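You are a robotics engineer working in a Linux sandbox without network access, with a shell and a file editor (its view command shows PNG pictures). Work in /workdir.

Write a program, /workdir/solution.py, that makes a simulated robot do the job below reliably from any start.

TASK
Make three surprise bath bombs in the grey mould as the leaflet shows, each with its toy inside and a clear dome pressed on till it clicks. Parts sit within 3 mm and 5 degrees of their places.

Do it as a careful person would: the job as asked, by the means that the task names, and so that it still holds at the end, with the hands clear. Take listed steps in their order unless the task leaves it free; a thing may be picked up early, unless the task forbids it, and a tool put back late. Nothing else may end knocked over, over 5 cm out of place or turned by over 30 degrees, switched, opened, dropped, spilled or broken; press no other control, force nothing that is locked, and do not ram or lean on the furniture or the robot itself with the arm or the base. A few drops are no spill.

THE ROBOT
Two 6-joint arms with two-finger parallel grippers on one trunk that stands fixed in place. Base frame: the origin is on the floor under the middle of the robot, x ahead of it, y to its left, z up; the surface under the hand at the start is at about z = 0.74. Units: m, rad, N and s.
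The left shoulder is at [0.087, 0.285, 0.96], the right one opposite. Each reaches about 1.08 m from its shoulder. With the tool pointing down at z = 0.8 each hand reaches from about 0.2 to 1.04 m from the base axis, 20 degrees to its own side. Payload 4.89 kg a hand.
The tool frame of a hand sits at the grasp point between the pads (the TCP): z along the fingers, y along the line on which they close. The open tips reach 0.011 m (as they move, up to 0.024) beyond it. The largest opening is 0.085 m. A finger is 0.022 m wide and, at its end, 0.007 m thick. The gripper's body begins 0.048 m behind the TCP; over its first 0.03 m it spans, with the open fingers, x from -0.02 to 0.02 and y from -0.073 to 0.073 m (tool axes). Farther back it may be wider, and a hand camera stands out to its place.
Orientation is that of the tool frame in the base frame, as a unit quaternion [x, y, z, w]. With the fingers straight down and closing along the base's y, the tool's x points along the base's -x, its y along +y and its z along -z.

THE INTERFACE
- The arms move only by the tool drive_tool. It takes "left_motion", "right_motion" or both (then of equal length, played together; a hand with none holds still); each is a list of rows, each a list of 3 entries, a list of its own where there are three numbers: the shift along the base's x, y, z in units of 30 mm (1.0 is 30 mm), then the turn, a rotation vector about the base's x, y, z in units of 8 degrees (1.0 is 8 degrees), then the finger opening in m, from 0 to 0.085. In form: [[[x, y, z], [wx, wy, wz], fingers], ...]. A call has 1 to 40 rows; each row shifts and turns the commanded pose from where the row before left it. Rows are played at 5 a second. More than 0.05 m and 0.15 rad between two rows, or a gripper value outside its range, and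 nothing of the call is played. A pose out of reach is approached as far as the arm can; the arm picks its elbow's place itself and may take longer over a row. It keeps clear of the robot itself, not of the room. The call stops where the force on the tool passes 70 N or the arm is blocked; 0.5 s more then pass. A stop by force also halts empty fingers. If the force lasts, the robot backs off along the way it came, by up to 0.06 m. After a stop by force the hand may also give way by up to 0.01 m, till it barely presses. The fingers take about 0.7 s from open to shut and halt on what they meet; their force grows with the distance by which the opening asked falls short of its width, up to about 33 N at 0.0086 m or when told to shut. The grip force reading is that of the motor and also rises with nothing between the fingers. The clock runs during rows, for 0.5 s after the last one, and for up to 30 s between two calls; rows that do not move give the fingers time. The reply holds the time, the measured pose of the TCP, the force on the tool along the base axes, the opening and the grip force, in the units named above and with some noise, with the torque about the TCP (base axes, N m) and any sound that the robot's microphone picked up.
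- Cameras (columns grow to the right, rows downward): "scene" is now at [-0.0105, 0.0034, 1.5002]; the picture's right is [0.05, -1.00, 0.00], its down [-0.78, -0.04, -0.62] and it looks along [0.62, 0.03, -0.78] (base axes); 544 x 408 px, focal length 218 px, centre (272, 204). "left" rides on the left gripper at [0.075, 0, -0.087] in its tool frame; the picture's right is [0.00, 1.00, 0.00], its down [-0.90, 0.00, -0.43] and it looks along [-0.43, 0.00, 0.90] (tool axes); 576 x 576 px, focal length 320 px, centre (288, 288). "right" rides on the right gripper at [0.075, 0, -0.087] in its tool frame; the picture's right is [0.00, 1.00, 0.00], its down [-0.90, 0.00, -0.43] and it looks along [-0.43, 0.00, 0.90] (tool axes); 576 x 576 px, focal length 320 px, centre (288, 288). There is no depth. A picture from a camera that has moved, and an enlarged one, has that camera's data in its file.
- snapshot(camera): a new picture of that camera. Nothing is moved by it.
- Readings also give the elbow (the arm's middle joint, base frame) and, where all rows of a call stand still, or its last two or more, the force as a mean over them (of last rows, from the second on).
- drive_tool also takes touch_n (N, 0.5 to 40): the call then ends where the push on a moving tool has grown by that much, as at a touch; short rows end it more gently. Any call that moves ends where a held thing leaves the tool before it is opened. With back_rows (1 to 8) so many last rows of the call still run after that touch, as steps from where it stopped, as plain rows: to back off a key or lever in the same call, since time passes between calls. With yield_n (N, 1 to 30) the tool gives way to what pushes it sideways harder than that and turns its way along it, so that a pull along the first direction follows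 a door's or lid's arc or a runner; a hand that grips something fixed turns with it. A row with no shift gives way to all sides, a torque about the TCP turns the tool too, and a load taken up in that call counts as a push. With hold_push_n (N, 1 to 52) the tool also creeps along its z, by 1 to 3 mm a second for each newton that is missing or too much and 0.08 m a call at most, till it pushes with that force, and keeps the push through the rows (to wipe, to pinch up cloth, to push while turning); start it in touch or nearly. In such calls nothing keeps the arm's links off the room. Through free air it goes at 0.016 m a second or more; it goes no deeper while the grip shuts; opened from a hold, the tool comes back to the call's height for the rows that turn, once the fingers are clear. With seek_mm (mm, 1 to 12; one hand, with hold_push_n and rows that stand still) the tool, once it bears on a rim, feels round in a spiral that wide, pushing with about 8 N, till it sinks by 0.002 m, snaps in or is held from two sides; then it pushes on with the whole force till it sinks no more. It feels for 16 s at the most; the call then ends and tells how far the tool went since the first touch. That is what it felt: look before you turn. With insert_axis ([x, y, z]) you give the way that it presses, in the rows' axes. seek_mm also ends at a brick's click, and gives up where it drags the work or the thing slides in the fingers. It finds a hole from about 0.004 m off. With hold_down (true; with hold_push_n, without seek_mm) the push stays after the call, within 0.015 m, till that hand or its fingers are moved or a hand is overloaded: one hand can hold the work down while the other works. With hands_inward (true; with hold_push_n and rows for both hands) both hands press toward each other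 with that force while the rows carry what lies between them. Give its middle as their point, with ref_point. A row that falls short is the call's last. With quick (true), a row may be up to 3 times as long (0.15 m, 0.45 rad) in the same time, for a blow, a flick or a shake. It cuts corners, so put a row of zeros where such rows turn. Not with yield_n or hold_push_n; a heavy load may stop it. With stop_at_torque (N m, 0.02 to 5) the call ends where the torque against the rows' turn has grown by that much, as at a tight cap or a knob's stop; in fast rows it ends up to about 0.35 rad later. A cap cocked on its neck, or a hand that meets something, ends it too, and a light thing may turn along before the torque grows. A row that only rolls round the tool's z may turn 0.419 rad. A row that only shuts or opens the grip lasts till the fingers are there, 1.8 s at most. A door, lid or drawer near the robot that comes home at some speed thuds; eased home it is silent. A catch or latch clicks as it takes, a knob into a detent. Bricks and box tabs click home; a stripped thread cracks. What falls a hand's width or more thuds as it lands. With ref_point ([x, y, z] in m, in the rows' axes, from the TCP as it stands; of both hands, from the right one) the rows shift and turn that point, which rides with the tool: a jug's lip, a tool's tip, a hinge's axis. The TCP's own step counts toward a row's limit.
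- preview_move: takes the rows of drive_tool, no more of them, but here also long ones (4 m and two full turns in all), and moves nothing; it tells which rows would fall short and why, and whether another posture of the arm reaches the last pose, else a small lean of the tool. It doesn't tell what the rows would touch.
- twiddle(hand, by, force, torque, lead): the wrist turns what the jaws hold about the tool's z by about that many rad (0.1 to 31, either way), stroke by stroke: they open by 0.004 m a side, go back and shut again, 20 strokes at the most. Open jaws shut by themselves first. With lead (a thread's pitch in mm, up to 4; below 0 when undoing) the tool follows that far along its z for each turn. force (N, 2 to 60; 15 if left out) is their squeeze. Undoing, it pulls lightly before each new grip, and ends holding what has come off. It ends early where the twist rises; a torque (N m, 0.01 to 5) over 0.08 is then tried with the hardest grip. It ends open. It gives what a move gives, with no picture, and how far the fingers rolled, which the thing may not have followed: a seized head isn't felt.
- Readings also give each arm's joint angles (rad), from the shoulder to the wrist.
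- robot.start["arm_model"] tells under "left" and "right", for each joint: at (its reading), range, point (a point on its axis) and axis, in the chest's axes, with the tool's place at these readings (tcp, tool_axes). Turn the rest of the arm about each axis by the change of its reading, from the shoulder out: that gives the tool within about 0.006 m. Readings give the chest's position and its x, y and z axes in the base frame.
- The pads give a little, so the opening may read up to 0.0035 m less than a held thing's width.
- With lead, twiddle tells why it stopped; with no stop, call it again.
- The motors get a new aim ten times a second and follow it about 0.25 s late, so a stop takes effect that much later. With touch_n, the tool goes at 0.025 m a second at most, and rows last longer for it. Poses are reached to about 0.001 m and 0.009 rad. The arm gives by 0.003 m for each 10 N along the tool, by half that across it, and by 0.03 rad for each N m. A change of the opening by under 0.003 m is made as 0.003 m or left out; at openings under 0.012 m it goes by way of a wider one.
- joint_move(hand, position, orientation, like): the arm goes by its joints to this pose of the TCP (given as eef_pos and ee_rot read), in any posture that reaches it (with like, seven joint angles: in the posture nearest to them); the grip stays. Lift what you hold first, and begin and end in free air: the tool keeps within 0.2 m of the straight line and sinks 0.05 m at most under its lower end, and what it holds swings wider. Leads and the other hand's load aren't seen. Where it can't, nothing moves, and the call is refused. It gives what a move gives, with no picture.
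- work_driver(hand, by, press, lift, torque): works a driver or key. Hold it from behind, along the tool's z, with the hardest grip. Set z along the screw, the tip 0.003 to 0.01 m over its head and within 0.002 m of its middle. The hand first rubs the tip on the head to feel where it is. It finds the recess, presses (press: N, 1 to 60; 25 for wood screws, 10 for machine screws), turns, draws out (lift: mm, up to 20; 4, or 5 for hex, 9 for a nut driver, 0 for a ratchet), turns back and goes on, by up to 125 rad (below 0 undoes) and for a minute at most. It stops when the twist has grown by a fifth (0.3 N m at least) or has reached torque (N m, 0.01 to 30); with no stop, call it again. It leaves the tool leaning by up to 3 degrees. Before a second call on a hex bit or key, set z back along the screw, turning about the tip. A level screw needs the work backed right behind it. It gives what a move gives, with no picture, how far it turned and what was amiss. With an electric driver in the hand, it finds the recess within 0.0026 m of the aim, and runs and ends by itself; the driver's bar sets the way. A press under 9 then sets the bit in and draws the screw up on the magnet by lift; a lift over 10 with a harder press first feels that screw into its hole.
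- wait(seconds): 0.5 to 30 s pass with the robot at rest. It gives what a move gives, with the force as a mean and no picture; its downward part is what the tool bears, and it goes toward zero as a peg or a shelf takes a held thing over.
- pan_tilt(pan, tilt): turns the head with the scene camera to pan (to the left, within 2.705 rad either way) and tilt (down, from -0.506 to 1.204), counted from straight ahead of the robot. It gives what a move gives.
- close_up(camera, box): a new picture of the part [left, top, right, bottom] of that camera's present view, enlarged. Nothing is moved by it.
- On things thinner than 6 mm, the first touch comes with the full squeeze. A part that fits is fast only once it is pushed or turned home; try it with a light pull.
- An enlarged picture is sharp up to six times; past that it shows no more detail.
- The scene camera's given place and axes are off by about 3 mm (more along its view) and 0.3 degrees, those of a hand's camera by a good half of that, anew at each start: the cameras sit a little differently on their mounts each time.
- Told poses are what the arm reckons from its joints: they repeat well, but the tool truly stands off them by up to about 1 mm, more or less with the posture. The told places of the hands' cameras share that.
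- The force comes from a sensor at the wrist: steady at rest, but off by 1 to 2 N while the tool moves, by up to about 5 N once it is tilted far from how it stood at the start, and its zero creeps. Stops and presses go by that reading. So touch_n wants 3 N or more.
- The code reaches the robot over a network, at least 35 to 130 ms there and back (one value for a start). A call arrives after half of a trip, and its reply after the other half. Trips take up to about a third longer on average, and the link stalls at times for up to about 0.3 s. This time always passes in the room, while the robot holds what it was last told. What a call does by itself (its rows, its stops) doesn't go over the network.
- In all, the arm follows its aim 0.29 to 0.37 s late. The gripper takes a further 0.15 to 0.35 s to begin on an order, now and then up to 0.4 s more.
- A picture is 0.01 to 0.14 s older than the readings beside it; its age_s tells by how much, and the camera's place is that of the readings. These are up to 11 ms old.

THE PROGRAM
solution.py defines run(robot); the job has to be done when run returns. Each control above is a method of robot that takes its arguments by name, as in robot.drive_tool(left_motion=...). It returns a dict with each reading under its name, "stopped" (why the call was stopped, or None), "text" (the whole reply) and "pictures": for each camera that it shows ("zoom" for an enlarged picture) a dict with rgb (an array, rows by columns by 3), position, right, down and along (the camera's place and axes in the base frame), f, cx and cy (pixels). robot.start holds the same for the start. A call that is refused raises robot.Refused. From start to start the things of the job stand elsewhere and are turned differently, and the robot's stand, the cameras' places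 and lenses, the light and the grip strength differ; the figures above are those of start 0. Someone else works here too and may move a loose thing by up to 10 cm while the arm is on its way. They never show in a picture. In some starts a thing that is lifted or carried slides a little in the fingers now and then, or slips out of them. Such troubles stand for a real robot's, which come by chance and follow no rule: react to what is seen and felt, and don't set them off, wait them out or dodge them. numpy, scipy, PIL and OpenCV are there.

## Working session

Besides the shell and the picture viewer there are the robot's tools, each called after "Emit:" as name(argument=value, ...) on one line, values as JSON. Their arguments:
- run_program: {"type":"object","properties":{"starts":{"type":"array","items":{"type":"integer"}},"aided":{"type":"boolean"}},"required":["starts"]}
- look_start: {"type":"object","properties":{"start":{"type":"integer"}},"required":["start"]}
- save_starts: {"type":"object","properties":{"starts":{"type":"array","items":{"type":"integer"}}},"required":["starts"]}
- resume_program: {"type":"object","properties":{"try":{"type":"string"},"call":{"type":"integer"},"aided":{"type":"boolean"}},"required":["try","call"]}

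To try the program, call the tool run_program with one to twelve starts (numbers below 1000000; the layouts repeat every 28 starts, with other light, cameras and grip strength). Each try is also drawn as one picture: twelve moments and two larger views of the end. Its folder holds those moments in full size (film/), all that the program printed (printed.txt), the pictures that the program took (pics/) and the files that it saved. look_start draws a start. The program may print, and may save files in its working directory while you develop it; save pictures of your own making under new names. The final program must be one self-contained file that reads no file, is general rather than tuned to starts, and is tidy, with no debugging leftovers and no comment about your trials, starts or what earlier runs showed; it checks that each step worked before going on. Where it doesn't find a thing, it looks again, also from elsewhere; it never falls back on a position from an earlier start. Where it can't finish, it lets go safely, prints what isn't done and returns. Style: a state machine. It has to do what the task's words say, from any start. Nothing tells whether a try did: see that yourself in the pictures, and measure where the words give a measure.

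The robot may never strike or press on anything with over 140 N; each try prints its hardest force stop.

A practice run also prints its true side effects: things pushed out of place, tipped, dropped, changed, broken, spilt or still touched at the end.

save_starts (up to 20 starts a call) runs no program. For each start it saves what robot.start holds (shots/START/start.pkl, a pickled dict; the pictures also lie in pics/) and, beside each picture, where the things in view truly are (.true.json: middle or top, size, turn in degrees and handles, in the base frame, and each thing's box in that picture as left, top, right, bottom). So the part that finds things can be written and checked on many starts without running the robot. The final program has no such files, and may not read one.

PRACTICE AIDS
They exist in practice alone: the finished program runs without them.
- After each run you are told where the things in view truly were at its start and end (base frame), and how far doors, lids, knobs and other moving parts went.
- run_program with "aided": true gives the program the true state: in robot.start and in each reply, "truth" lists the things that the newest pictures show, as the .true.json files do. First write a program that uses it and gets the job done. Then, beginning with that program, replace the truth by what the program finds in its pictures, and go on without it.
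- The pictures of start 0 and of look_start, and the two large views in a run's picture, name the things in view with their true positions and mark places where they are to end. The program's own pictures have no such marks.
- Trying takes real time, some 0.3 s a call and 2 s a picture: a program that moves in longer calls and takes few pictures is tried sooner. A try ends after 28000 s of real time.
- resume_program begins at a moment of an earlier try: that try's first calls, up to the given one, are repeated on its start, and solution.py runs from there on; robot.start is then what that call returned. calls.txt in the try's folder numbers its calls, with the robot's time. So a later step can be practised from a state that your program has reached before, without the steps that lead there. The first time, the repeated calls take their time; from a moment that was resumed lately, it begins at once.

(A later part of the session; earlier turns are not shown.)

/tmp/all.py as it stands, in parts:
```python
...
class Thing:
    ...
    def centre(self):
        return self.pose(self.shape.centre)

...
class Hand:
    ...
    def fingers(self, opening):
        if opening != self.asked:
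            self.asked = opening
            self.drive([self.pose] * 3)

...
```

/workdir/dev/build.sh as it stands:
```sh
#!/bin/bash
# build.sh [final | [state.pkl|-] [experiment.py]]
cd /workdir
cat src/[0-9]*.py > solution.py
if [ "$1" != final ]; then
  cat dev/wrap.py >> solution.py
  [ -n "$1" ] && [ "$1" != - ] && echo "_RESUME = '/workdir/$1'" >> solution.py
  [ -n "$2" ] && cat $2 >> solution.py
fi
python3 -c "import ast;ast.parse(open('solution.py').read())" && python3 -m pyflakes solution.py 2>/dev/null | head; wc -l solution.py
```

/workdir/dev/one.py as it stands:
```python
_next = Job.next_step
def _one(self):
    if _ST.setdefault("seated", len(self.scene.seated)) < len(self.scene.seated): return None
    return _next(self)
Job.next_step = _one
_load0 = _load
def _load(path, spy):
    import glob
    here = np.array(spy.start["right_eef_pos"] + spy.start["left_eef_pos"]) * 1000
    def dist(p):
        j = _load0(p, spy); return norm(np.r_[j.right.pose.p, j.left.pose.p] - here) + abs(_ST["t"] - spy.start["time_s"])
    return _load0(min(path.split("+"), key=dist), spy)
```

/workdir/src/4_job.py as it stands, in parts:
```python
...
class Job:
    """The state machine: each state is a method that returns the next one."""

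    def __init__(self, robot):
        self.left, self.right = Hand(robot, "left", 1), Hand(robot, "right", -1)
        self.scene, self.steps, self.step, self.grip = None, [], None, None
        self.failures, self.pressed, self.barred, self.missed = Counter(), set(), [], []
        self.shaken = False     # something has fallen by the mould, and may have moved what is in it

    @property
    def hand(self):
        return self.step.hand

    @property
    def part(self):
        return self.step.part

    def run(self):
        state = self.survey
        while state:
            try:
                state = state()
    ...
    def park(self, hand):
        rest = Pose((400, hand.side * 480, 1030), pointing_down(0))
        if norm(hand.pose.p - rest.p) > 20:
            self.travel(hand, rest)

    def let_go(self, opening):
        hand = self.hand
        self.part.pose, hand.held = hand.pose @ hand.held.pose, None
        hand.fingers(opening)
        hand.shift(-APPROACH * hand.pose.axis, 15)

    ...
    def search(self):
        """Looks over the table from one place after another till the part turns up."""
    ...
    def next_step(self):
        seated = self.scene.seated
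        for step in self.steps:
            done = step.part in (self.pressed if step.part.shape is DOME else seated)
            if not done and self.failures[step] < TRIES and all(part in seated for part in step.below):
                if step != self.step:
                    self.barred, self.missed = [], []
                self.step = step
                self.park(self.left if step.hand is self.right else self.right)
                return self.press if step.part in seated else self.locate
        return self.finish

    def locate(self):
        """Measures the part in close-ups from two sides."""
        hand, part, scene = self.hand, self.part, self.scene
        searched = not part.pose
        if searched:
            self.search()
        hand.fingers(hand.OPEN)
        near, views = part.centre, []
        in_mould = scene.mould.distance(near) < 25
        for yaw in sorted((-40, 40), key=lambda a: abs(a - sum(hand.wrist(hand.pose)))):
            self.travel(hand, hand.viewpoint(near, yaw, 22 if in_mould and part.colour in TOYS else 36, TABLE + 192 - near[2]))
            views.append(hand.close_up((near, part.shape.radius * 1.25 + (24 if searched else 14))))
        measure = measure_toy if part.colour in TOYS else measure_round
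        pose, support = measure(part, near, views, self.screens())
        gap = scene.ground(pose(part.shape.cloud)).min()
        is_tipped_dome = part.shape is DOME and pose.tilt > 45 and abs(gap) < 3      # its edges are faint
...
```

Emit:
resume_program(try="040_start84", call=295, aided=true)

```text
start 84: the program ran to its end; ended at 791 s after 81 calls; force stops 0; side effects: none; picture: runs/051_start84/film.png
truly, at the start (base frame, m): three cup mould middle [0.651, -0.006, 0.749], turned -86.0 degrees; lower shell middle [0.542, 0.122, 0.754], turned -133.0 degrees; tiny toy duck middle [0.626, -0.146, 0.752], turned -80.0 degrees; upper shell middle [0.681, 0.301, 0.759], turned -163.0 degrees; lower shell middle [0.564, 0.36, 0.761], turned -87.0 degrees; tiny toy fish middle [0.717, -0.272, 0.758], turned -16.0 degrees; upper shell middle [0.645, 0.227, 0.759], turned 24.0 degrees; lower shell middle [0.567, 0.2, 0.761], turned 35.0 degrees; tiny toy frog middle [0.647, -0.382, 0.758], turned -95.0 degrees; upper shell middle [0.689, 0.373, 0.759], turned 169.0 degrees; mould dome middle [0.539, -0.143, 0.769], turned -153.0 degrees; mould dome middle [0.551, -0.294, 0.773], turned -121.0 degrees; mould dome middle [0.701, -0.407, 0.773], turned -7.0 degrees; measuring jug middle [0.815, -0.425, 0.812], turned -90.0 degrees; toy and dome board middle [0.62, -0.305, 0.744], turned -90.0 degrees; shell board middle [0.613, 0.277, 0.744], turned -87.0 degrees
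truly, at the end (base frame, m): three cup mould middle [0.651, -0.006, 0.749], turned -86.0 degrees; lower shell middle [0.653, 0.076, 0.761], turned -175.0 degrees; upper shell middle [0.654, 0.075, 0.783], turned 154.0 degrees; lower shell middle [0.657, -0.006, 0.761], turned -115.0 degrees; upper shell middle [0.656, -0.005, 0.783], turned -2.0 degrees; lower shell middle [0.662, -0.085, 0.761], turned 21.0 degrees; upper shell middle [0.662, -0.085, 0.783], turned 139.0 degrees; mould dome middle [0.539, -0.143, 0.769], turned -153.0 degrees; mould dome middle [0.551, -0.294, 0.773], turned -121.0 degrees; mould dome middle [0.701, -0.407, 0.773], turned -7.0 degrees; leaflet middle [0.832, -0.01, 0.873], turned -90.0 degrees; toy and dome board middle [0.62, -0.305, 0.744], turned -90.0 degrees; strip and cover board middle [0.67, -0.272, 0.558], turned -90.0 degrees; shell board middle [0.613, 0.277, 0.744], turned -87.0 degrees; measuring jug middle [0.815, -0.425, 0.812], turned -90.0 degrees
truly, parts that move: kitchen scale tare button slides from 0 (shut) to 2 (open) mm: -0 at the start, -0 to -0 on the way, -0 at the end
790 VERDICT BAD [('T', None), ('U', (np.float64(2.708766830467037), 783, 0, -120.0, 'll')), ('D', None)] | BAD [('T', None), ('D', None)] | frog 0.7mm +0+0 | BAD [('D', None)]
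```

Emit:
resume_program(try="045_start117", call=164, aided=true)

```text
start 117: the program ran to its end; ended at 737 s after 173 calls; force stops 0; side effects: none; picture: runs/052_start117/film.png
truly, at the start (base frame, m): three cup mould middle [0.664, 0.051, 0.749], turned -123.0 degrees; lower shell middle [0.584, 0.248, 0.761], turned -96.0 degrees; tiny toy duck middle [0.557, -0.192, 0.758], turned 164.0 degrees; upper shell middle [0.732, 0.35, 0.759], turned 61.0 degrees; lower shell middle [0.603, 0.417, 0.761], turned -88.0 degrees; tiny toy fish middle [0.619, -0.264, 0.758], turned 4.0 degrees; upper shell middle [0.699, 0.25, 0.759], turned -88.0 degrees; lower shell middle [0.587, 0.346, 0.761], turned -146.0 degrees; tiny toy frog middle [0.65, -0.356, 0.758], turned -75.0 degrees; upper shell middle [0.693, 0.42, 0.759], turned -88.0 degrees; mould dome middle [0.638, -0.17, 0.773], turned -45.0 degrees; mould dome middle [0.694, -0.263, 0.773], turned -87.0 degrees; mould dome middle [0.735, -0.342, 0.773], turned 62.0 degrees; toy and dome board middle [0.654, -0.265, 0.744], turned -87.0 degrees; shell board middle [0.651, 0.334, 0.744], turned -88.0 degrees; leaflet middle [0.882, 0.04, 0.873], turned -90.0 degrees
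truly, at the end (base frame, m): three cup mould middle [0.664, 0.051, 0.749], turned -123.0 degrees; lower shell middle [0.713, 0.114, 0.761], turned 38.0 degrees; tiny toy duck middle [0.634, 0.315, 0.756], turned -110.0 degrees; upper shell middle [0.732, 0.35, 0.759], turned 61.0 degrees; lower shell middle [0.669, 0.048, 0.761], turned 156.0 degrees; tiny toy fish middle [0.67, 0.048, 0.77], turned -153.0 degrees; upper shell middle [0.699, 0.25, 0.759], turned -88.0 degrees; lower shell middle [0.625, -0.02, 0.761], turned 176.0 degrees; upper shell middle [0.693, 0.42, 0.759], turned -88.0 degrees; leaflet middle [0.882, 0.04, 0.873], turned -90.0 degrees; shell board middle [0.651, 0.334, 0.744], turned -88.0 degrees; toy and dome board middle [0.654, -0.265, 0.744], turned -87.0 degrees; strip and cover board middle [0.72, -0.222, 0.558], turned -90.0 degrees
truly, parts that move: kitchen scale tare button slides from 0 (shut) to 2 (open) mm: -0 at the start, -0 to -0 on the way, -0 at the end
365 duck: it lies in the pink lower shell
634 duck: the hand was held up
636 duck: the hand was held up
638 duck: the hand was held up
641 duck: the hand was held up
736 VERDICT duck 2.5mm -66+158 | BAD [('T', (np.float64(2.53512766485138), 768, 92, -96.0, 'duck')), ('U', None), ('D', None)] | fish 1.0mm +0+0 | BAD [('U', None), ('D', None)] | BAD [('T', None), ('U', None), ('D', None)]
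```

```bash
cd /workdir; cut -c1-170 runs/051_start84/log.txt | grep -v "APPROACH\|Mould" | head -50; echo; cut -c1-200 runs/052_start117/log.txt | grep -v "APPROACH\|Mould" | head -120
```

```text
 605 #293 LOCATE purple upper shell w 84.7
 605 #293 SEARCH purple upper shell w 84.7
 630 #300    fit f001 Round [685.6 -98.9 765.4] t36.0 y-5.8 s1.00 err [-0.3  0.6  0.1] true t36 y126.0
 636 #304    fit f002 Round [685.5 -98.7 765.4] t36.0 y-5.8 s1.00 err [-0.3  0.8  0.1] true t36 y126.0
 636 #304 GRASP purple upper shell w 84.7
 636 #304    tool [ 689.4 -100.1  782.2] lean 7 roll -6 open 60 width 48 room 2.6 turning
 649 #309 PUT_DOWN purple upper shell w 46.5
 659 #312    drive [613.  270.1 781.7] F [1.1, -0.2, -1.1] w 46.5  
 662 #313    drive [613.  270.1 775.8] F [1.0, -0.4, 1.8] w 46.5  
 666 #315 LOCATE purple upper shell w 59.5
 675 #320    fit f003 Round [620.7 270.5 747.5] t0.2 y1.6 s1.00 err [-0.2  0.5  0.5] true t0 y166.0
 675 #320 REVIEW purple upper shell w 85.1
 680 #321 LOCATE frog w 85.1
 689 #325    fit f004 Toy [657.  -81.8 759.6] t0.5 y-126.7 s0.96 err [-1.   0.1  0.1] true t0 y-126.0
 689 #325    off [-4.1  3.2  0.1] -10.2 0.5 cam [ 1.1 -0.  -2.4] [('lower', 761, 0), ('tiny ', 770, 0)]
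 689 #325 ADJUST frog w 85.1
 704 #329    drive [656.9 -81.6 799.6] F [-0.2, -0.2, 1.2] w 31.5  
 711 #333    drive [661.6 -85.  799.8] F [-0.2, 0.1, 0.6] w 14.3  
 715 #335 CHECK frog w 26.2
 720 #339    fit f007 Toy [660.9 -85.6 759.5] t0.0 y-116.4 s0.98 err [-1.1 -0.6  0. ] true t0 y-116.0
 720 #339    off [-0.8 -0.8  0. ] -0.2 0.0 cam [ 1.1 -0.  -2.4] [('lower', 761, 0), ('tiny ', 770, 0)]
 726 #340 LOCATE white upper shell w 85.1
 735 #344    fit f008 Round [653.4  75.3 771.4] t0.2 y0.3 s0.99 err [-0.7  0.3  0.4] true t0 y154.0
 735 #344    off [ 2.3  0.4 -0.1] 0.0 0.2 cam [-1.2 -0.8  4.5] [('lower', 761, 0), ('upper', 783, 0)]
 735 #344 LOCATE yellow upper shell w 85.1
 742 #348    fit f009 Round [655.7  -4.9 771.3] t0.5 y1.4 s1.00 err [-0.4  0.2  0.3] true t0 y-2.0
 742 #348    off [-0.7  0.1 -0.2] 0.0 0.5 cam [-1.2 -0.8  4.5] [('lower', 761, 0), ('upper', 783, 0)]
 742 #348 LOCATE purple upper shell w 85.1
 750 #352    fit f010 Round [620.7 270.3 747.5] t0.3 y1.0 s1.00 err [-0.3  0.3  0.5] true t0 y166.0
 754 #356    fit f011 Round [620.7 270.7 747.5] t0.0 y1.0 s1.00 err [-0.3  0.7  0.5] true t0 y166.0
 754 #356 GRASP purple upper shell w 85.1
 754 #356    tool [620.7 270.7 771.2] lean 0 roll 3 open 62 width 48 room 0.0 
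 767 #361 AIM purple upper shell w 46.5
 773 #364    fit f014 Round [687.6 -98.6 813. ] t0.6 y-25.5 s1.00 err [-0.5  0.5 -0. ] true t1 y139.0
 773 #364    fit f015 Round [687.5 -98.6 813. ] t0.4 y-25.9 s1.00 err [-0.5  0.4  0. ] true t1 y139.0
 773 #364    fit f016 Toy [660.8 -85.1 759.5] t0.0 y-116.3 s0.92 err [-1.2 -0.1 -0. ] true t0 y-116.0
 773 #364    fit f017 Round [660.9 -84.6 747.4] t0.0 y-115.6 s0.95 err [-1.1  0.4  0.2] true t0 y21.0
 773 #364 SET_IN purple upper shell w 46.5
 773 #364    goal [662.5 -84.3 795.2] aside [-0.7 -0.4] lean 0.2 held [ 0.6 -0.3 23.7] planned [ 0.   0.  23.7]
 778 #366    drive [661.7 -85.  802.8] F [0.6, -0.4, -0.9] w 46.5  
 782 #367    drive [661.5 -84.8 795.2] F [0.7, -0.3, 2.1] w 46.5  
 786 #369 CHECK purple upper shell w 59.5
 790 #373    fit f020 Round [660.8 -84.9 771.3] t0.3 y-116.3 s1.00 err [-1.2  0.2  0.3] true t0 y139.0
 790 #373    off [-0.4 -0.3 -0.1] 0.0 0.3 cam [-1.2 -0.8  4.5] [('lower', 761, 0), ('tiny ', 770, 0), ('upper', 783, 0)]
 790 #374 PRINT VERDICT BAD [('T', None), ('U', (np.float64(2.708766830467037), 783, 0, -120.0, 'll')), ('D', None)] | BAD [('T', None), ('D', None)] | frog 0.7mm +0+0 | 

 354 #164 LOCATE duck w 35.6
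 365 #169    fit f001 Toy [722.  122.1 768. ] t92.7 y142.2 s0.99 err [ 0.4 -0.  -0.5] true t92 y141.0
 365 #169 PRINT duck: it lies in the pink lower shell
 365 #169 RECOVER duck w 85.2
 373 #170 LOCATE pink lower shell w 84.8
 382 #174    fit f002 Round [714.4 114.1 747.3] t0.3 y-0.2 s0.93 err [ 0.4 -0.9  0.1] true t0 y-121.0
 387 #178    fit f003 Round [714.1 114.2 747.7] t0.0 y-0.2 s0.95 err [ 0.1 -0.8  0.5] true t0 y-121.0
 387 #178 GRASP pink lower shell w 84.8
 387 #178    tool [714.1 114.2 781.7] lean 0 roll -1 open 57 width 48 room 0.0 turning
 400 #183 PUT_DOWN pink lower shell w 46.4
 409 #187    drive [650.5 330.3 786.5] F [0.2, -0.6, 0.3] w 46.4  
 412 #188    drive [650.4 330.2 781.1] F [0.2, -0.6, 1.0] w 46.4 stopped in row 13 (left hand): the force on the tool changed by as much as was asked; the commanded pose now l 
 416 #190 LOCATE pink lower shell w 60.4
 425 #195    fit f004 Round [650.3 329.9 747.5] t0.3 y-0.3 s0.95 err [ 0.2 -1.   0.2] true t0 y-91.0
 430 #199    fit f005 Round [650.  330.  747.5] t0.0 y-0.3 s0.94 err [ 0.  -1.   0.2] true t0 y-91.0
 430 #199 GRASP pink lower shell w 85.2
 430 #199    tool [650.  330.  778.4] lean 0 roll -4 open 57 width 48 room 0.0 turning
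 443 #204 PUT_DOWN pink lower shell w 48.0
 449 #208    drive [630.6 300.3 783.7] F [0.0, 0.0, -0.2] w 48.0  
 452 #209    drive [630.6 300.1 778.8] F [0.1, -0.2, 0.6] w 48.0 stopped in row 10 (left hand): the force on the tool changed by as much as was asked; the commanded pose now l 
 456 #211 LOCATE pink lower shell w 60.0
 465 #216    fit f006 Round [630.6 299.5 747.4] t0.3 y-0.7 s0.95 err [ 0.6 -0.4  0.2] true t0 y-91.0
 472 #220    fit f007 Round [631.2 299.9 747.7] t0.0 y-0.7 s0.71 err [ 1.2 -0.1  0.5] true t0 y-91.0
 472 #220 GRASP pink lower shell w 85.2
 472 #220    tool [620.9 297.2 773.4] lean 60 roll 11 open 60 width 48 room 0.0 turning
 486 #225 PUT_DOWN pink lower shell w 46.4
 498 #229    drive [638.9 318.8 782.3] F [0.8, -3.5, 2.8] w 46.4  
 502 #230    drive [639.2 318.7 776.1] F [1.0, -3.5, 3.3] w 46.4  
 505 #232 LOCATE pink lower shell w 60.8
 518 #237    fit f008 Round [632.1 313.8 775.7] t177.6 y130.4 s1.00 err [ 0.6 -0.4 -0.1] true t178 y142.0
 526 #241    fit f009 Round [632.  313.9 775.9] t177.6 y129.9 s0.83 err [ 0.5 -0.3  0.1] true t178 y142.0
 526 #241 GRASP pink lower shell w 85.2
 526 #241    tool [623.4 311.2 770.6] lean 62 roll 12 open 60 width 48 room 0.3 turning
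 540 #246 PUT_DOWN pink lower shell w 47.6
 548 #249    drive [641.9 362.8 780.3] F [-0.9, 2.1, 1.5] w 47.6  
 551 #250    drive [642.4 362.5 774.4] F [-1.2, 1.9, 2.5] w 47.6 stopped in row 11 (left hand): the force on the tool changed by as much as was asked; the commanded pose now l 
 555 #252 LOCATE pink lower shell w 60.8
 566 #257    fit f010 Round [655.1 364.1 747.8] t0.3 y3.9 s0.91 err [ 0.  -0.9  0.5] true t0 y60.0
 570 #261    fit f011 Round [654.8 364.  747.5] t0.0 y3.9 s0.95 err [-0.2 -1.   0.2] true t0 y60.0
 570 #261 GRASP pink lower shell w 85.2
 570 #261    tool [654.8 364.  781.7] lean 0 roll -4 open 62 width 48 room 0.0 
 583 #266 AIM pink lower shell w 47.6
 588 #269    fit f014 Round [741.4 105.  812.4] t0.2 y-18.7 s0.90 err [ 0.4 -1.  -0.8] true t0 y37.0
 588 #269    fit f015 Round [741.1 105.1 812.7] t0.4 y-18.6 s0.90 err [ 0.2 -0.9 -0.5] true t0 y37.0
 588 #269 SET_IN pink lower shell w 47.6
 588 #269    goal [713.3 113.6 781.2] aside [0. 0.] lean 0.4 held [ 0.1 -0.2 33.7] planned [ 0.   0.  34.3]
 594 #271    drive [713.4 113.2 789. ] F [0.0, -0.4, -0.3] w 47.6  
 598 #272    drive [713.3 114.  781. ] F [-0.8, -0.5, 2.3] w 47.6  
 602 #274 CHECK pink lower shell w 59.6
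 606 #278    fit f018 Round [713.4 113.2 747.4] t0.4 y-153.5 s0.94 err [ 0.4 -0.7  0.1] true t0 y38.0
 606 #278    off [ 0.6 -0.5 -0.1] -0.0 0.4 cam [-0.6  1.5  0.1] [('lower', 761, 0)]
 612 #279 LOCATE duck w 85.2
 623 #283    fit f019 Toy [721.  116.  747.5] t0.0 y0.0 s0.00 err [  87. -199.    2.] true t92 y-110.0
 623 #283 LOCATE duck w 85.2
 623 #283 SEARCH duck w 85.2
 634 #287 PRINT duck: the hand was held up
 634 #287 RECOVER duck w 85.2
 634 #287 LOCATE duck w 85.2
 636 #289 PRINT duck: the hand was held up
 636 #289 RECOVER duck w 85.2
 636 #289 LOCATE duck w 85.2
 638 #291 PRINT duck: the hand was held up
 638 #291 RECOVER duck w 85.2
 638 #291 LOCATE duck w 85.2
 641 #293 PRINT duck: the hand was held up
 641 #293 RECOVER duck w 85.2
 641 #293 LOCATE fish w 85.2
 651 #297    fit f020 Toy [ 619.1 -264.4  747. ] t0.3 y4.1 s0.98 err [ 0.  -0.4 -0.5] true t0 y4.0
 651 #297 REVIEW fish w 85.2
 656 #298 LOCATE pink lower shell w 85.2
 665 #302    fit f021 Round [713.3 113.5 747.3] t0.3 y0.2 s0.92 err [ 0.2 -0.5  0. ] true t0 y38.0
 665 #302    off [ 0.5 -0.3 -0.2] 0.0 0.3 cam [-0.6  1.5  0.1] [('lower', 761, 0)]
 665 #302 LOCATE blue lower shell w 85.2
 672 #306    fit f022 Round [669.4  47.  747.2] t0.3 y1.0 s0.92 err [ 0.3 -1.  -0. ] true t0 y156.0
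 672 #306    off [ 0.2  0.2 -0.2] 0.0 0.3 cam [-0.6  1.5  0.1] [('lower', 761, 0)]
 672 #306 LOCATE green lower shell w 85.2
 679 #310    fit f023 Round [624.7 -21.  747.3] t0.3 y-1.1 s0.92 err [-0.3 -1.   0.1] true t0 y176.0
 679 #310    off [-0.7 -0.8 -0.2] 0.0 0.3 cam [-0.6  1.5  0.1] [('lower', 761, 0)]
 685 #311 LOCATE fish w 85.2
 693 #315    fit f024 Toy [ 619.2 -264.5  746.8] t0.3 y4.2 s0.99 err [ 0.1 -0.5 -0.7] true t0 y4.0
 698 #319    fit f025 Toy [ 619.2 -264.   747.5] t0.0 y4.2 s0.93 err [ 0.2 -0.  -0. ] true t0 y4.0
 698 #319 GRASP fish w 85.2
 698 #319    tool [ 619.2 -264.   779.4] lean 0 roll -88 open 37 width 23 room 0.0 
 710 #324 AIM fish w 23.2
 718 #327    fit f028 Toy [656.5  72.3 813.2] t0.9 y-154.3 s0.96 err [ 0.4 -0.6 -0.3] true t0 y-153.0
 718 #327    fit f029 Toy [656.4  72.4 813.1] t0.5 y-153.7 s0.96 err [ 0.4 -0.5 -0.4] true t0 y-153.0
 718 #327    fit f030 Round [669.3  47.  747.5] t0.0 y0.7 s0.95 err [ 0.3 -1.   0.3] true t0 y156.0
 718 #327 SET_IN fish w 23.2
 718 #327    goal [669.3  48.1 791.3] aside [0.  0.2] lean 0.6 held [ 1.5  0.5 31.8] planned [ 0.   0.  31.9]
 723 #329    drive [668.9  48.8 810.6] F [-0.5, 0.8, 0.1] w 23.2  
 728 #330    drive [669.5  47.9 800. ] F [-0.1, 0.9, -0.1] w 23.2  
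 732 #332 CHECK fish w 34.8
 736 #336    fit f033 Toy [669.8  46.3 759.5] t0.5 y-152.6 s0.96 err [-0.1 -1.7 -0. ] true t0 y-153.0
 736 #336    off [ 0.5 -0.5 -0. ] 0.8 0.5 cam [1.1 0.8 0. ] [('lower', 761, 0), ('tiny ', 770, 0)]
 736 #337 PRINT VERDICT duck 2.5mm -66+158 | BAD [('T', (np.float64(2.53512766485138), 768, 92, -96.0, 'duck')), ('U', None), ('D', None)] | fish 1.0mm +0+0 | BAD [('U', None), ('D', None)] | BAD [('T
```

```bash
cd /workdir; python3 - <<'E'
import sys; sys.path.insert(0,'dev'); from sub import sub
sub('4_job.py',
("""        self.scene, self.steps, self.step, self.grip = None, [], None, None
""","""        self.scene, self.steps, self.step, self.hand, self.grip = None, [], None, None, None
"""),
("""    @property
    def hand(self):
        return self.step.hand

""",""),
("""    def let_go(self, opening):
""",'''    def choose_hand(self):
        """Takes the step's own hand, unless the part has got to the other's side, and parks the idle one."""
        hand, idle = (self.left, self.right)[::self.step.hand.side]
        if self.part.pose and idle.side * (self.part.centre[1] - self.scene.mould.centre[1]) > 170:
            hand, idle = idle, hand
        self.park(idle)
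        self.hand = hand

    def let_go(self, opening):
'''),
("""                self.park(self.left if step.hand is self.right else self.right)
""","""                self.choose_hand()
"""),
("""        hand, part, scene = self.hand, self.part, self.scene
        searched = not part.pose
        if searched:
            self.search()
        hand.fingers(hand.OPEN)
""","""        searched = not self.part.pose
        if searched:
            self.search()
            self.choose_hand()
        hand, part, scene = self.hand, self.part, self.scene
        hand.fingers(hand.OPEN)
"""))
E
dev/build.sh runs/050_start114/state_440.pkl+/workdir/runs/052_start117/state_279.pkl dev/one.py
```

```text
1858 solution.py
```

Emit:
resume_program(try="050_start114", call=440, aided=true)

```text
start 114: the program crashed; ended at 933 s after 0 calls; force stops 0; side effects: none; picture: runs/053_start114/film.png
truly, at the start (base frame, m): three cup mould middle [0.543, -0.018, 0.749], turned -84.0 degrees; lower shell middle [0.476, 0.187, 0.761], turned -90.0 degrees; tiny toy duck middle [0.625, -0.321, 0.752], turned 3.0 degrees; upper shell middle [0.578, 0.29, 0.759], turned 122.0 degrees; lower shell middle [0.534, 0.373, 0.761], turned 38.0 degrees; upper shell middle [0.561, 0.184, 0.759], turned -172.0 degrees; lower shell middle [0.495, 0.294, 0.761], turned -76.0 degrees; upper shell middle [0.426, 0.128, 0.752], turned -42.0 degrees; mould dome middle [0.526, -0.207, 0.773], turned 95.0 degrees; mould dome middle [0.554, -0.406, 0.773], turned -86.0 degrees; leaflet middle [0.732, -0.01, 0.873], turned -90.0 degrees; measuring jug middle [0.715, -0.425, 0.812], turned -90.0 degrees; kitchen scale tare button middle [0.667, 0.39, 0.759], slid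 to -0.0 (shut 0.0, open 0.002); shell board middle [0.498, 0.286, 0.744], turned -90.0 degrees; lamp head middle [0.954, -0.43, 1.025], turned to 0.2 degrees (shut 0.0, open 45.0); toy and dome board middle [0.508, -0.321, 0.744], turned -86.0 degrees
truly, at the end (base frame, m): three cup mould middle [0.543, -0.018, 0.749], turned -84.0 degrees; lower shell middle [0.541, 0.063, 0.761], turned -96.0 degrees; tiny toy duck middle [0.54, 0.061, 0.77], turned -114.0 degrees; upper shell middle [0.493, 0.3, 0.759], turned 18.0 degrees; lower shell middle [0.549, -0.018, 0.761], turned 0.0 degrees; tiny toy fish middle [0.549, -0.017, 0.77], turned -115.0 degrees; upper shell middle [0.561, 0.184, 0.759], turned -172.0 degrees; lower shell middle [0.557, -0.096, 0.761], turned -115.0 degrees; tiny toy frog middle [0.557, -0.096, 0.77], turned -114.0 degrees; upper shell middle [0.426, 0.128, 0.752], turned -42.0 degrees; mould dome middle [0.526, -0.207, 0.773], turned 95.0 degrees; mould dome middle [0.466, -0.305, 0.773], turned 165.0 degrees; mould dome middle [0.554, -0.406, 0.773], turned -86.0 degrees; shell board middle [0.498, 0.286, 0.744], turned -90.0 degrees; kitchen scale middle [0.753, 0.445, 0.749], turned -90.0 degrees; toy and dome board middle [0.508, -0.321, 0.744], turned -86.0 degrees
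truly, parts that move: kitchen scale tare button slides from 0 (shut) to 2 (open) mm: -0 at the start, -0 to -0 on the way, -0 at the end; lamp head turns from 0 (shut) to 45 (open) degrees: 0.2 at the start, 0.2 to 0.2 on the way, 0.2 at the end
Traceback (most recent call last):
  File "solution.py", line 1841, in run
    job = _load(_RESUME, spy); job.survey = job.next_step
  File "solution.py", line 1858, in _load
    return _load0(min(path.split("+"), key=dist), spy)
                  ~~~^^^^^^^^^^^^^^^^^^^^^^^^^^^
  File "solution.py", line 1857, in dist
    j = _load0(p, spy); return norm(np.r_[j.right.pose.p, j.left.pose.p] - here) + abs(_ST["t"] - spy.start["time_s"])
  File "solution.py", line 1832, in _load
    job, _ST["calls"], _ST["t"] = U(open(path, "rb")).load()
                                    ~~~~^^^^^^^^^^^^
FileNotFoundError: [Errno 2] No such file or directory: '/workdir/runs/052_start117/state_279.pkl'
```

```bash
cd /workdir; head -5 runs/050_start114/calls.txt; tail -3 runs/050_start114/calls.txt;  head -3 runs/052_start117/calls.txt
```

```text
1 1.8 s drive_tool
2 1.8 s snapshot
3 3.8 s drive_tool
4 3.8 s snapshot
5 13.4 s drive_tool
602 1244.5 s snapshot
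603 1244.8 s close_up
604 1244.9 s snapshot
1 1.9 s drive_tool
2 2.0 s snapshot
3 4.4 s drive_tool
```

```bash
cd /workdir; ls runs/052_start117/*.pkl | xargs -n1 basename | tr '\n' ' '; dev/build.sh runs/050_start114/state_440.pkl+/workdir/runs/052_start117/state_278.pkl dev/one.py
```

```text
state_164.pkl state_169.pkl state_190.pkl state_211.pkl state_232.pkl state_252.pkl state_278.pkl state_287.pkl state_289.pkl state_291.pkl state_293.pkl state_297.pkl state_302.pkl state_306.pkl state_310.pkl 1858 solution.py
```

Emit:
resume_program(try="050_start114", call=440, aided=true)

```text
start 114: the program ran to its end; ended at 1173 s after 105 calls; force stops 0; side effects: none; picture: runs/054_start114/film.png
truly, at the start (base frame, m): three cup mould middle [0.543, -0.018, 0.749], turned -84.0 degrees; lower shell middle [0.476, 0.187, 0.761], turned -90.0 degrees; tiny toy duck middle [0.625, -0.321, 0.752], turned 3.0 degrees; upper shell middle [0.578, 0.29, 0.759], turned 122.0 degrees; lower shell middle [0.534, 0.373, 0.761], turned 38.0 degrees; upper shell middle [0.561, 0.184, 0.759], turned -172.0 degrees; lower shell middle [0.495, 0.294, 0.761], turned -76.0 degrees; upper shell middle [0.426, 0.128, 0.752], turned -42.0 degrees; mould dome middle [0.526, -0.207, 0.773], turned 95.0 degrees; mould dome middle [0.554, -0.406, 0.773], turned -86.0 degrees; leaflet middle [0.732, -0.01, 0.873], turned -90.0 degrees; measuring jug middle [0.715, -0.425, 0.812], turned -90.0 degrees; kitchen scale tare button middle [0.667, 0.39, 0.759], slid to -0.0 (shut 0.0, open 0.002); shell board middle [0.498, 0.286, 0.744], turned -90.0 degrees; lamp head middle [0.954, -0.43, 1.025], turned to 0.2 degrees (shut 0.0, open 45.0); toy and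 dome board middle [0.508, -0.321, 0.744], turned -86.0 degrees
truly, at the end (base frame, m): three cup mould middle [0.543, -0.018, 0.749], turned -84.0 degrees; lower shell middle [0.541, 0.063, 0.761], turned -96.0 degrees; upper shell middle [0.541, 0.062, 0.783], turned 80.0 degrees; lower shell middle [0.549, -0.018, 0.761], turned 0.0 degrees; tiny toy fish middle [0.549, -0.017, 0.77], turned -115.0 degrees; upper shell middle [0.561, 0.184, 0.759], turned -172.0 degrees; lower shell middle [0.557, -0.096, 0.761], turned -115.0 degrees; tiny toy frog middle [0.557, -0.096, 0.77], turned -114.0 degrees; upper shell middle [0.426, 0.128, 0.752], turned -42.0 degrees; mould dome middle [0.526, -0.207, 0.773], turned 95.0 degrees; mould dome middle [0.466, -0.305, 0.773], turned 165.0 degrees; mould dome middle [0.554, -0.406, 0.773], turned -86.0 degrees; leaflet middle [0.732, -0.01, 0.873], turned -90.0 degrees; shell board middle [0.498, 0.286, 0.744], turned -90.0 degrees; toy and dome board middle [0.508, -0.321, 0.744], turned -86.0 degrees; measuring jug middle [0.715, -0.425, 0.812], turned -90.0 degrees
truly, parts that move: kitchen scale tare button slides from 0 (shut) to 2 (open) mm: -0 at the start, -0 to -0 on the way, -0 at the end; lamp head turns from 0 (shut) to 45 (open) degrees: 0.2 at the start, 0.2 to 0.2 on the way, 0.2 at the end
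1173 VERDICT duck 1.3mm +0+0 | BAD [('D', None)] | fish 0.4mm -1+0 | BAD [('U', None), ('D', None)] | frog 1.0mm +0+0 | BAD [('U', None), ('D', None)]
```

Emit:
resume_program(try="052_start117", call=278, aided=true)

```text
start 117: the program ran to its end; ended at 766 s after 70 calls; force stops 0; side effects: none; picture: runs/055_start117/film.png
truly, at the start (base frame, m): three cup mould middle [0.664, 0.051, 0.749], turned -123.0 degrees; lower shell middle [0.584, 0.248, 0.761], turned -96.0 degrees; tiny toy duck middle [0.557, -0.192, 0.758], turned 164.0 degrees; upper shell middle [0.732, 0.35, 0.759], turned 61.0 degrees; lower shell middle [0.603, 0.417, 0.761], turned -88.0 degrees; tiny toy fish middle [0.619, -0.264, 0.758], turned 4.0 degrees; upper shell middle [0.699, 0.25, 0.759], turned -88.0 degrees; lower shell middle [0.587, 0.346, 0.761], turned -146.0 degrees; tiny toy frog middle [0.65, -0.356, 0.758], turned -75.0 degrees; upper shell middle [0.693, 0.42, 0.759], turned -88.0 degrees; mould dome middle [0.638, -0.17, 0.773], turned -45.0 degrees; mould dome middle [0.694, -0.263, 0.773], turned -87.0 degrees; mould dome middle [0.735, -0.342, 0.773], turned 62.0 degrees; toy and dome board middle [0.654, -0.265, 0.744], turned -87.0 degrees; shell board middle [0.651, 0.334, 0.744], turned -88.0 degrees; leaflet middle [0.882, 0.04, 0.873], turned -90.0 degrees
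truly, at the end (base frame, m): three cup mould middle [0.664, 0.051, 0.749], turned -123.0 degrees; lower shell middle [0.713, 0.114, 0.761], turned 38.0 degrees; tiny toy duck middle [0.714, 0.114, 0.77], turned -155.0 degrees; upper shell middle [0.732, 0.35, 0.759], turned 61.0 degrees; lower shell middle [0.669, 0.048, 0.761], turned 156.0 degrees; upper shell middle [0.699, 0.25, 0.759], turned -88.0 degrees; lower shell middle [0.625, -0.02, 0.761], turned 176.0 degrees; tiny toy frog middle [0.65, -0.356, 0.758], turned -75.0 degrees; upper shell middle [0.693, 0.42, 0.759], turned -88.0 degrees; mould dome middle [0.638, -0.17, 0.773], turned -45.0 degrees; mould dome middle [0.735, -0.342, 0.773], turned 62.0 degrees; leaflet middle [0.882, 0.04, 0.873], turned -90.0 degrees; shell board middle [0.651, 0.334, 0.744], turned -88.0 degrees; kitchen scale middle [0.903, 0.495, 0.749], turned -90.0 degrees; toy and dome board middle [0.654, -0.265, 0.744], turned -87.0 degrees
truly, parts that move: kitchen scale tare button slides from 0 (shut) to 2 (open) mm: -0 at the start, -0 to -0 on the way, -0 at the end
765 VERDICT duck 1.6mm -2+0 | BAD [('U', None), ('D', None)] | BAD [('T', None), ('U', None), ('D', None)] | BAD [('T', None), ('U', None), ('D', None)]
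```

```bash
cd /workdir; cut -c1-170 runs/054_start114/log.txt | grep -v "APPROACH\|Mould" | head -70; echo; cut -c1-170 runs/055_start117/log.txt | grep -v "APPROACH\|Mould" | head -50
```

```text
 932 #440 LOCATE white upper shell w 59.6
 942 #445    fit f001 Round [493.5 299.3 771.4] t179.5 y150.1 s0.82 err [ 0.6 -0.7  0.4] true t180 y18.0
 952 #449    fit f002 Round [493.  299.4 771.4] t179.5 y148.3 s0.83 err [ 0.1 -0.6  0.4] true t180 y18.0
 952 #449 GRASP white upper shell w 85.2
 952 #449    tool [503.6 300.1 773.1] lean 60 roll 0 open 60 width 48 room 0.0 turning
 964 #454 PUT_DOWN white upper shell w 46.4
 973 #457    drive [544.3 285.  807.8] F [-2.2, -0.5, -1.7] w 46.4  
 976 #458    drive [544.3 285.3 799.9] F [-2.3, -1.1, -1.2] w 46.4  
 980 #460 LOCATE white upper shell w 59.6
 990 #465    fit f003 Round [553.1 300.4 785.3] t0.0 y0.0 s0.00 err [ 27.1 -56.6  38.3] true t180 y79.0
 990 #465 LOCATE white upper shell w 85.2
 990 #465 SEARCH white upper shell w 85.2
1009 #471    fit f004 Round [527.2 356.3 771.4] t179.5 y150.9 s0.80 err [ 1.3 -0.7  0.4] true t180 y79.0
1016 #475    fit f005 Round [526.7 355.9 771.4] t179.5 y145.7 s0.83 err [ 0.8 -1.1  0.4] true t180 y79.0
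1016 #475 GRASP white upper shell w 85.2
1016 #475    tool [534.1 363.5 773.1] lean 60 roll 13 open 60 width 48 room 0.0 turning
1028 #480 PUT_DOWN white upper shell w 47.6
1037 #483    drive [508.3 283.3 807. ] F [-2.0, -1.3, -1.7] w 47.6  
1040 #484    drive [508.4 283.6 799.8] F [-1.6, -0.4, -1.7] w 47.6  
1044 #486 LOCATE white upper shell w 60.0
1054 #491    fit f006 Round [520.2 319.4 780.6] t28.9 y-3.1 s0.45 err [-12.7 -12.2  32.1] true t180 y-106.0
1054 #491 LOCATE white upper shell w 85.2
1054 #491 SEARCH white upper shell w 85.2
1071 #497    fit f007 Round [536.2 336.5 771.2] t179.5 y148.2 s0.81 err [ 1.3 -0.5  0.2] true t180 y-106.0
1080 #501    fit f008 Round [535.6 336.  771.3] t179.5 y144.1 s0.83 err [ 0.7 -1.   0.3] true t180 y-106.0
1080 #501 GRASP white upper shell w 85.2
1080 #501    tool [542.9 343.7 772.9] lean 60 roll 14 open 60 width 48 room 0.0 turning
1092 #506 PUT_DOWN white upper shell w 47.6
1101 #509    drive [508.2 284.  807.9] F [-1.7, -0.8, -1.5] w 47.6  
1104 #510    drive [508.7 283.8 799.6] F [-2.2, -0.4, -1.8] w 47.6  
1108 #512 LOCATE white upper shell w 60.0
1118 #517    fit f009 Round [513.  300.3 785.3] t0.0 y0.0 s0.00 err [ -13.  -112.7   38.3] true t0 y118.0
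1118 #517 LOCATE white upper shell w 84.8
1118 #517 SEARCH white upper shell w 84.8
1136 #523    fit f010 Round [527.4 412.4 747.7] t0.8 y-0.5 s1.00 err [ 1.2 -0.6  0.7] true t0 y118.0
1139 #527    fit f011 Round [527.  412.4 747.5] t0.0 y-0.5 s1.00 err [ 1.  -0.6  0.5] true t0 y118.0
1139 #527 GRASP white upper shell w 84.8
1139 #527    tool [527.  412.4 771.2] lean 0 roll -1 open 62 width 48 room 0.0 
1151 #532 AIM white upper shell w 46.4
1157 #535    fit f014 Round [568.9  49.2 813.4] t0.1 y-39.0 s0.99 err [ 1.  -0.8  0.4] true t0 y80.0
1157 #535    fit f015 Round [569.1  49.2 813.3] t0.3 y-38.9 s0.99 err [ 1.  -0.9  0.3] true t0 y80.0
1157 #535    fit f016 Toy [540.6  60.4 759.4] t0.0 y-114.0 s0.84 err [ 0.6 -0.6 -0.1] true t0 y-114.0
1157 #535    fit f017 Round [541.4  62.5 747.5] t0.0 y-113.7 s0.97 err [ 0.4 -0.5  0.2] true t0 y-96.0
1157 #535 SET_IN white upper shell w 46.4
1157 #535    goal [541.3  61.5 795.1] aside [0.  0.6] lean 0.2 held [-0.1  0.1 23.6] planned [ 0.   0.  23.7]
1162 #537    drive [541.3  61.9 802.9] F [0.1, -0.6, 0.3] w 46.4  
1165 #538    drive [541.9  61.8 795.2] F [0.6, 0.3, 3.3] w 46.4  
1169 #540 CHECK white upper shell w 60.0
1173 #544    fit f020 Round [542.   61.7 771.4] t0.7 y-113.4 s0.99 err [ 0.9 -0.3  0.4] true t0 y80.0
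1173 #544    off [ 1.   0.2 -0.1] 0.0 0.7 cam [ 2.8  0.2 -3.8] [('lower', 761, 0), ('upper', 783, 0)]
1173 #545 PRINT VERDICT duck 1.3mm +0+0 | BAD [('D', None)] | fish 0.4mm -1+0 | BAD [('U', None), ('D', None)] | frog 1.0mm +0+0 | BAD [('U', None), ('D', None)]

 613 #279 LOCATE duck w 85.2
 624 #283    fit f001 Toy [721.  116.  747.5] t0.0 y0.0 s0.00 err [  87. -199.    2.] true t92 y-110.0
 624 #283 LOCATE duck w 85.2
 624 #283 SEARCH duck w 85.2
 644 #290    fit f002 Toy [644.5 310.7 754.8] t92.2 y-109.6 s0.94 err [ 0.6 -0.7 -1.6] true t92 y-110.0
 644 #290 REVIEW duck w 85.2
 644 #290 LOCATE pink lower shell w 85.2
 654 #294    fit f003 Round [713.3 113.6 747.4] t0.3 y-0.6 s0.92 err [ 0.3 -0.4  0.2] true t0 y38.0
 654 #294    off [ 0.5 -0.2 -0.1] 0.0 0.3 cam [-0.6  1.5  0.1] [('lower', 761, 0)]
 654 #294 LOCATE blue lower shell w 85.2
 660 #298    fit f004 Round [669.2  47.1 747.1] t0.3 y1.6 s0.93 err [ 0.1 -0.9 -0.1] true t0 y156.0
 660 #298    off [ 0.1  0.3 -0.3] 0.0 0.3 cam [-0.6  1.5  0.1] [('lower', 761, 0)]
 660 #298 LOCATE green lower shell w 85.2
 667 #302    fit f005 Round [624.5 -21.1 747.1] t0.3 y-0.8 s0.91 err [-0.6 -1.1 -0.1] true t0 y176.0
 667 #302    off [-1.  -0.8 -0.4] 0.0 0.3 cam [-0.6  1.5  0.1] [('lower', 761, 0)]
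 667 #302 LOCATE duck w 85.2
 676 #306    fit f006 Toy [644.3 310.7 755.2] t92.6 y-109.3 s0.98 err [ 0.5 -0.7 -1.3] true t92 y-110.0
 680 #310    fit f007 Toy [643.5 311.  756.7] t92.6 y-109.3 s0.89 err [-0.4 -0.4  0.2] true t92 y-110.0
 680 #310 GRASP duck w 85.2
 680 #310    tool [634.7 314.6 777.2] lean 3 roll -24 open 35 width 23 room 0.0 turning
 694 #315 PUT_DOWN duck w 23.2
 704 #318    drive [618.8 375.9 775.2] F [-1.1, 2.0, 0.1] w 23.2  
 707 #319    drive [618.9 376.  768.1] F [-1.3, 2.3, 1.8] w 23.2  
 710 #321 LOCATE duck w 34.8
 721 #326    fit f008 Toy [614.5 366.9 746.7] t0.6 y-33.1 s0.99 err [ 0.5 -1.2 -0.8] true t0 y-34.0
 728 #330    fit f009 Toy [613.5 366.1 747.5] t0.0 y-33.1 s0.84 err [-0.5 -1.9 -0. ] true t0 y-34.0
 728 #330 GRASP duck w 85.2
 728 #330    tool [613.5 366.1 779.7] lean 0 roll 138 open 30 width 16 room 0.0 
 742 #335 AIM duck w 16.0
 747 #338    fit f012 Toy [738.7 128.4 812.1] t0.0 y-153.0 s0.92 err [-0.3 -0.6 -1.4] true t0 y-153.0
 747 #338    fit f013 Toy [738.3 128.2 812.6] t0.3 y-153.0 s0.92 err [-0.6 -0.8 -0.9] true t0 y-153.0
 747 #338    fit f014 Round [712.9 113.7 747.4] t0.0 y-0.9 s1.00 err [-0.1 -0.3  0.2] true t0 y38.0
 747 #338 SET_IN duck w 16.0
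 747 #338    goal [713.6 113.2 791.8] aside [0.3 0.1] lean 0.2 held [ 0.8  0.6 32.4] planned [ 0.   0.  32.2]
 752 #340    drive [713.7 113.1 811.5] F [0.0, -0.4, 0.1] w 16.0  
 756 #341    drive [713.7 113.  799.3] F [-0.4, -0.2, -0.4] w 16.0  
 760 #343 CHECK duck w 28.0
 765 #347    fit f017 Toy [713.4 112.5 759.4] t1.0 y-154.9 s0.94 err [-0.6 -1.3 -0.1] true t0 y-155.0
 765 #347    off [ 0.6 -0.7 -0. ] -1.4 1.0 cam [-0.6  1.5  0.1] [('lower', 761, 0), ('tiny ', 770, 0)]
 765 #348 PRINT VERDICT duck 1.6mm -2+0 | BAD [('U', None), ('D', None)] | BAD [('T', None), ('U', None), ('D', None)] | BAD [('T', None), ('U', None), ('D', None)]
```

```bash
cd /workdir; cp -r src /tmp/src_055; dev/build.sh
```

```text
1845 solution.py
```

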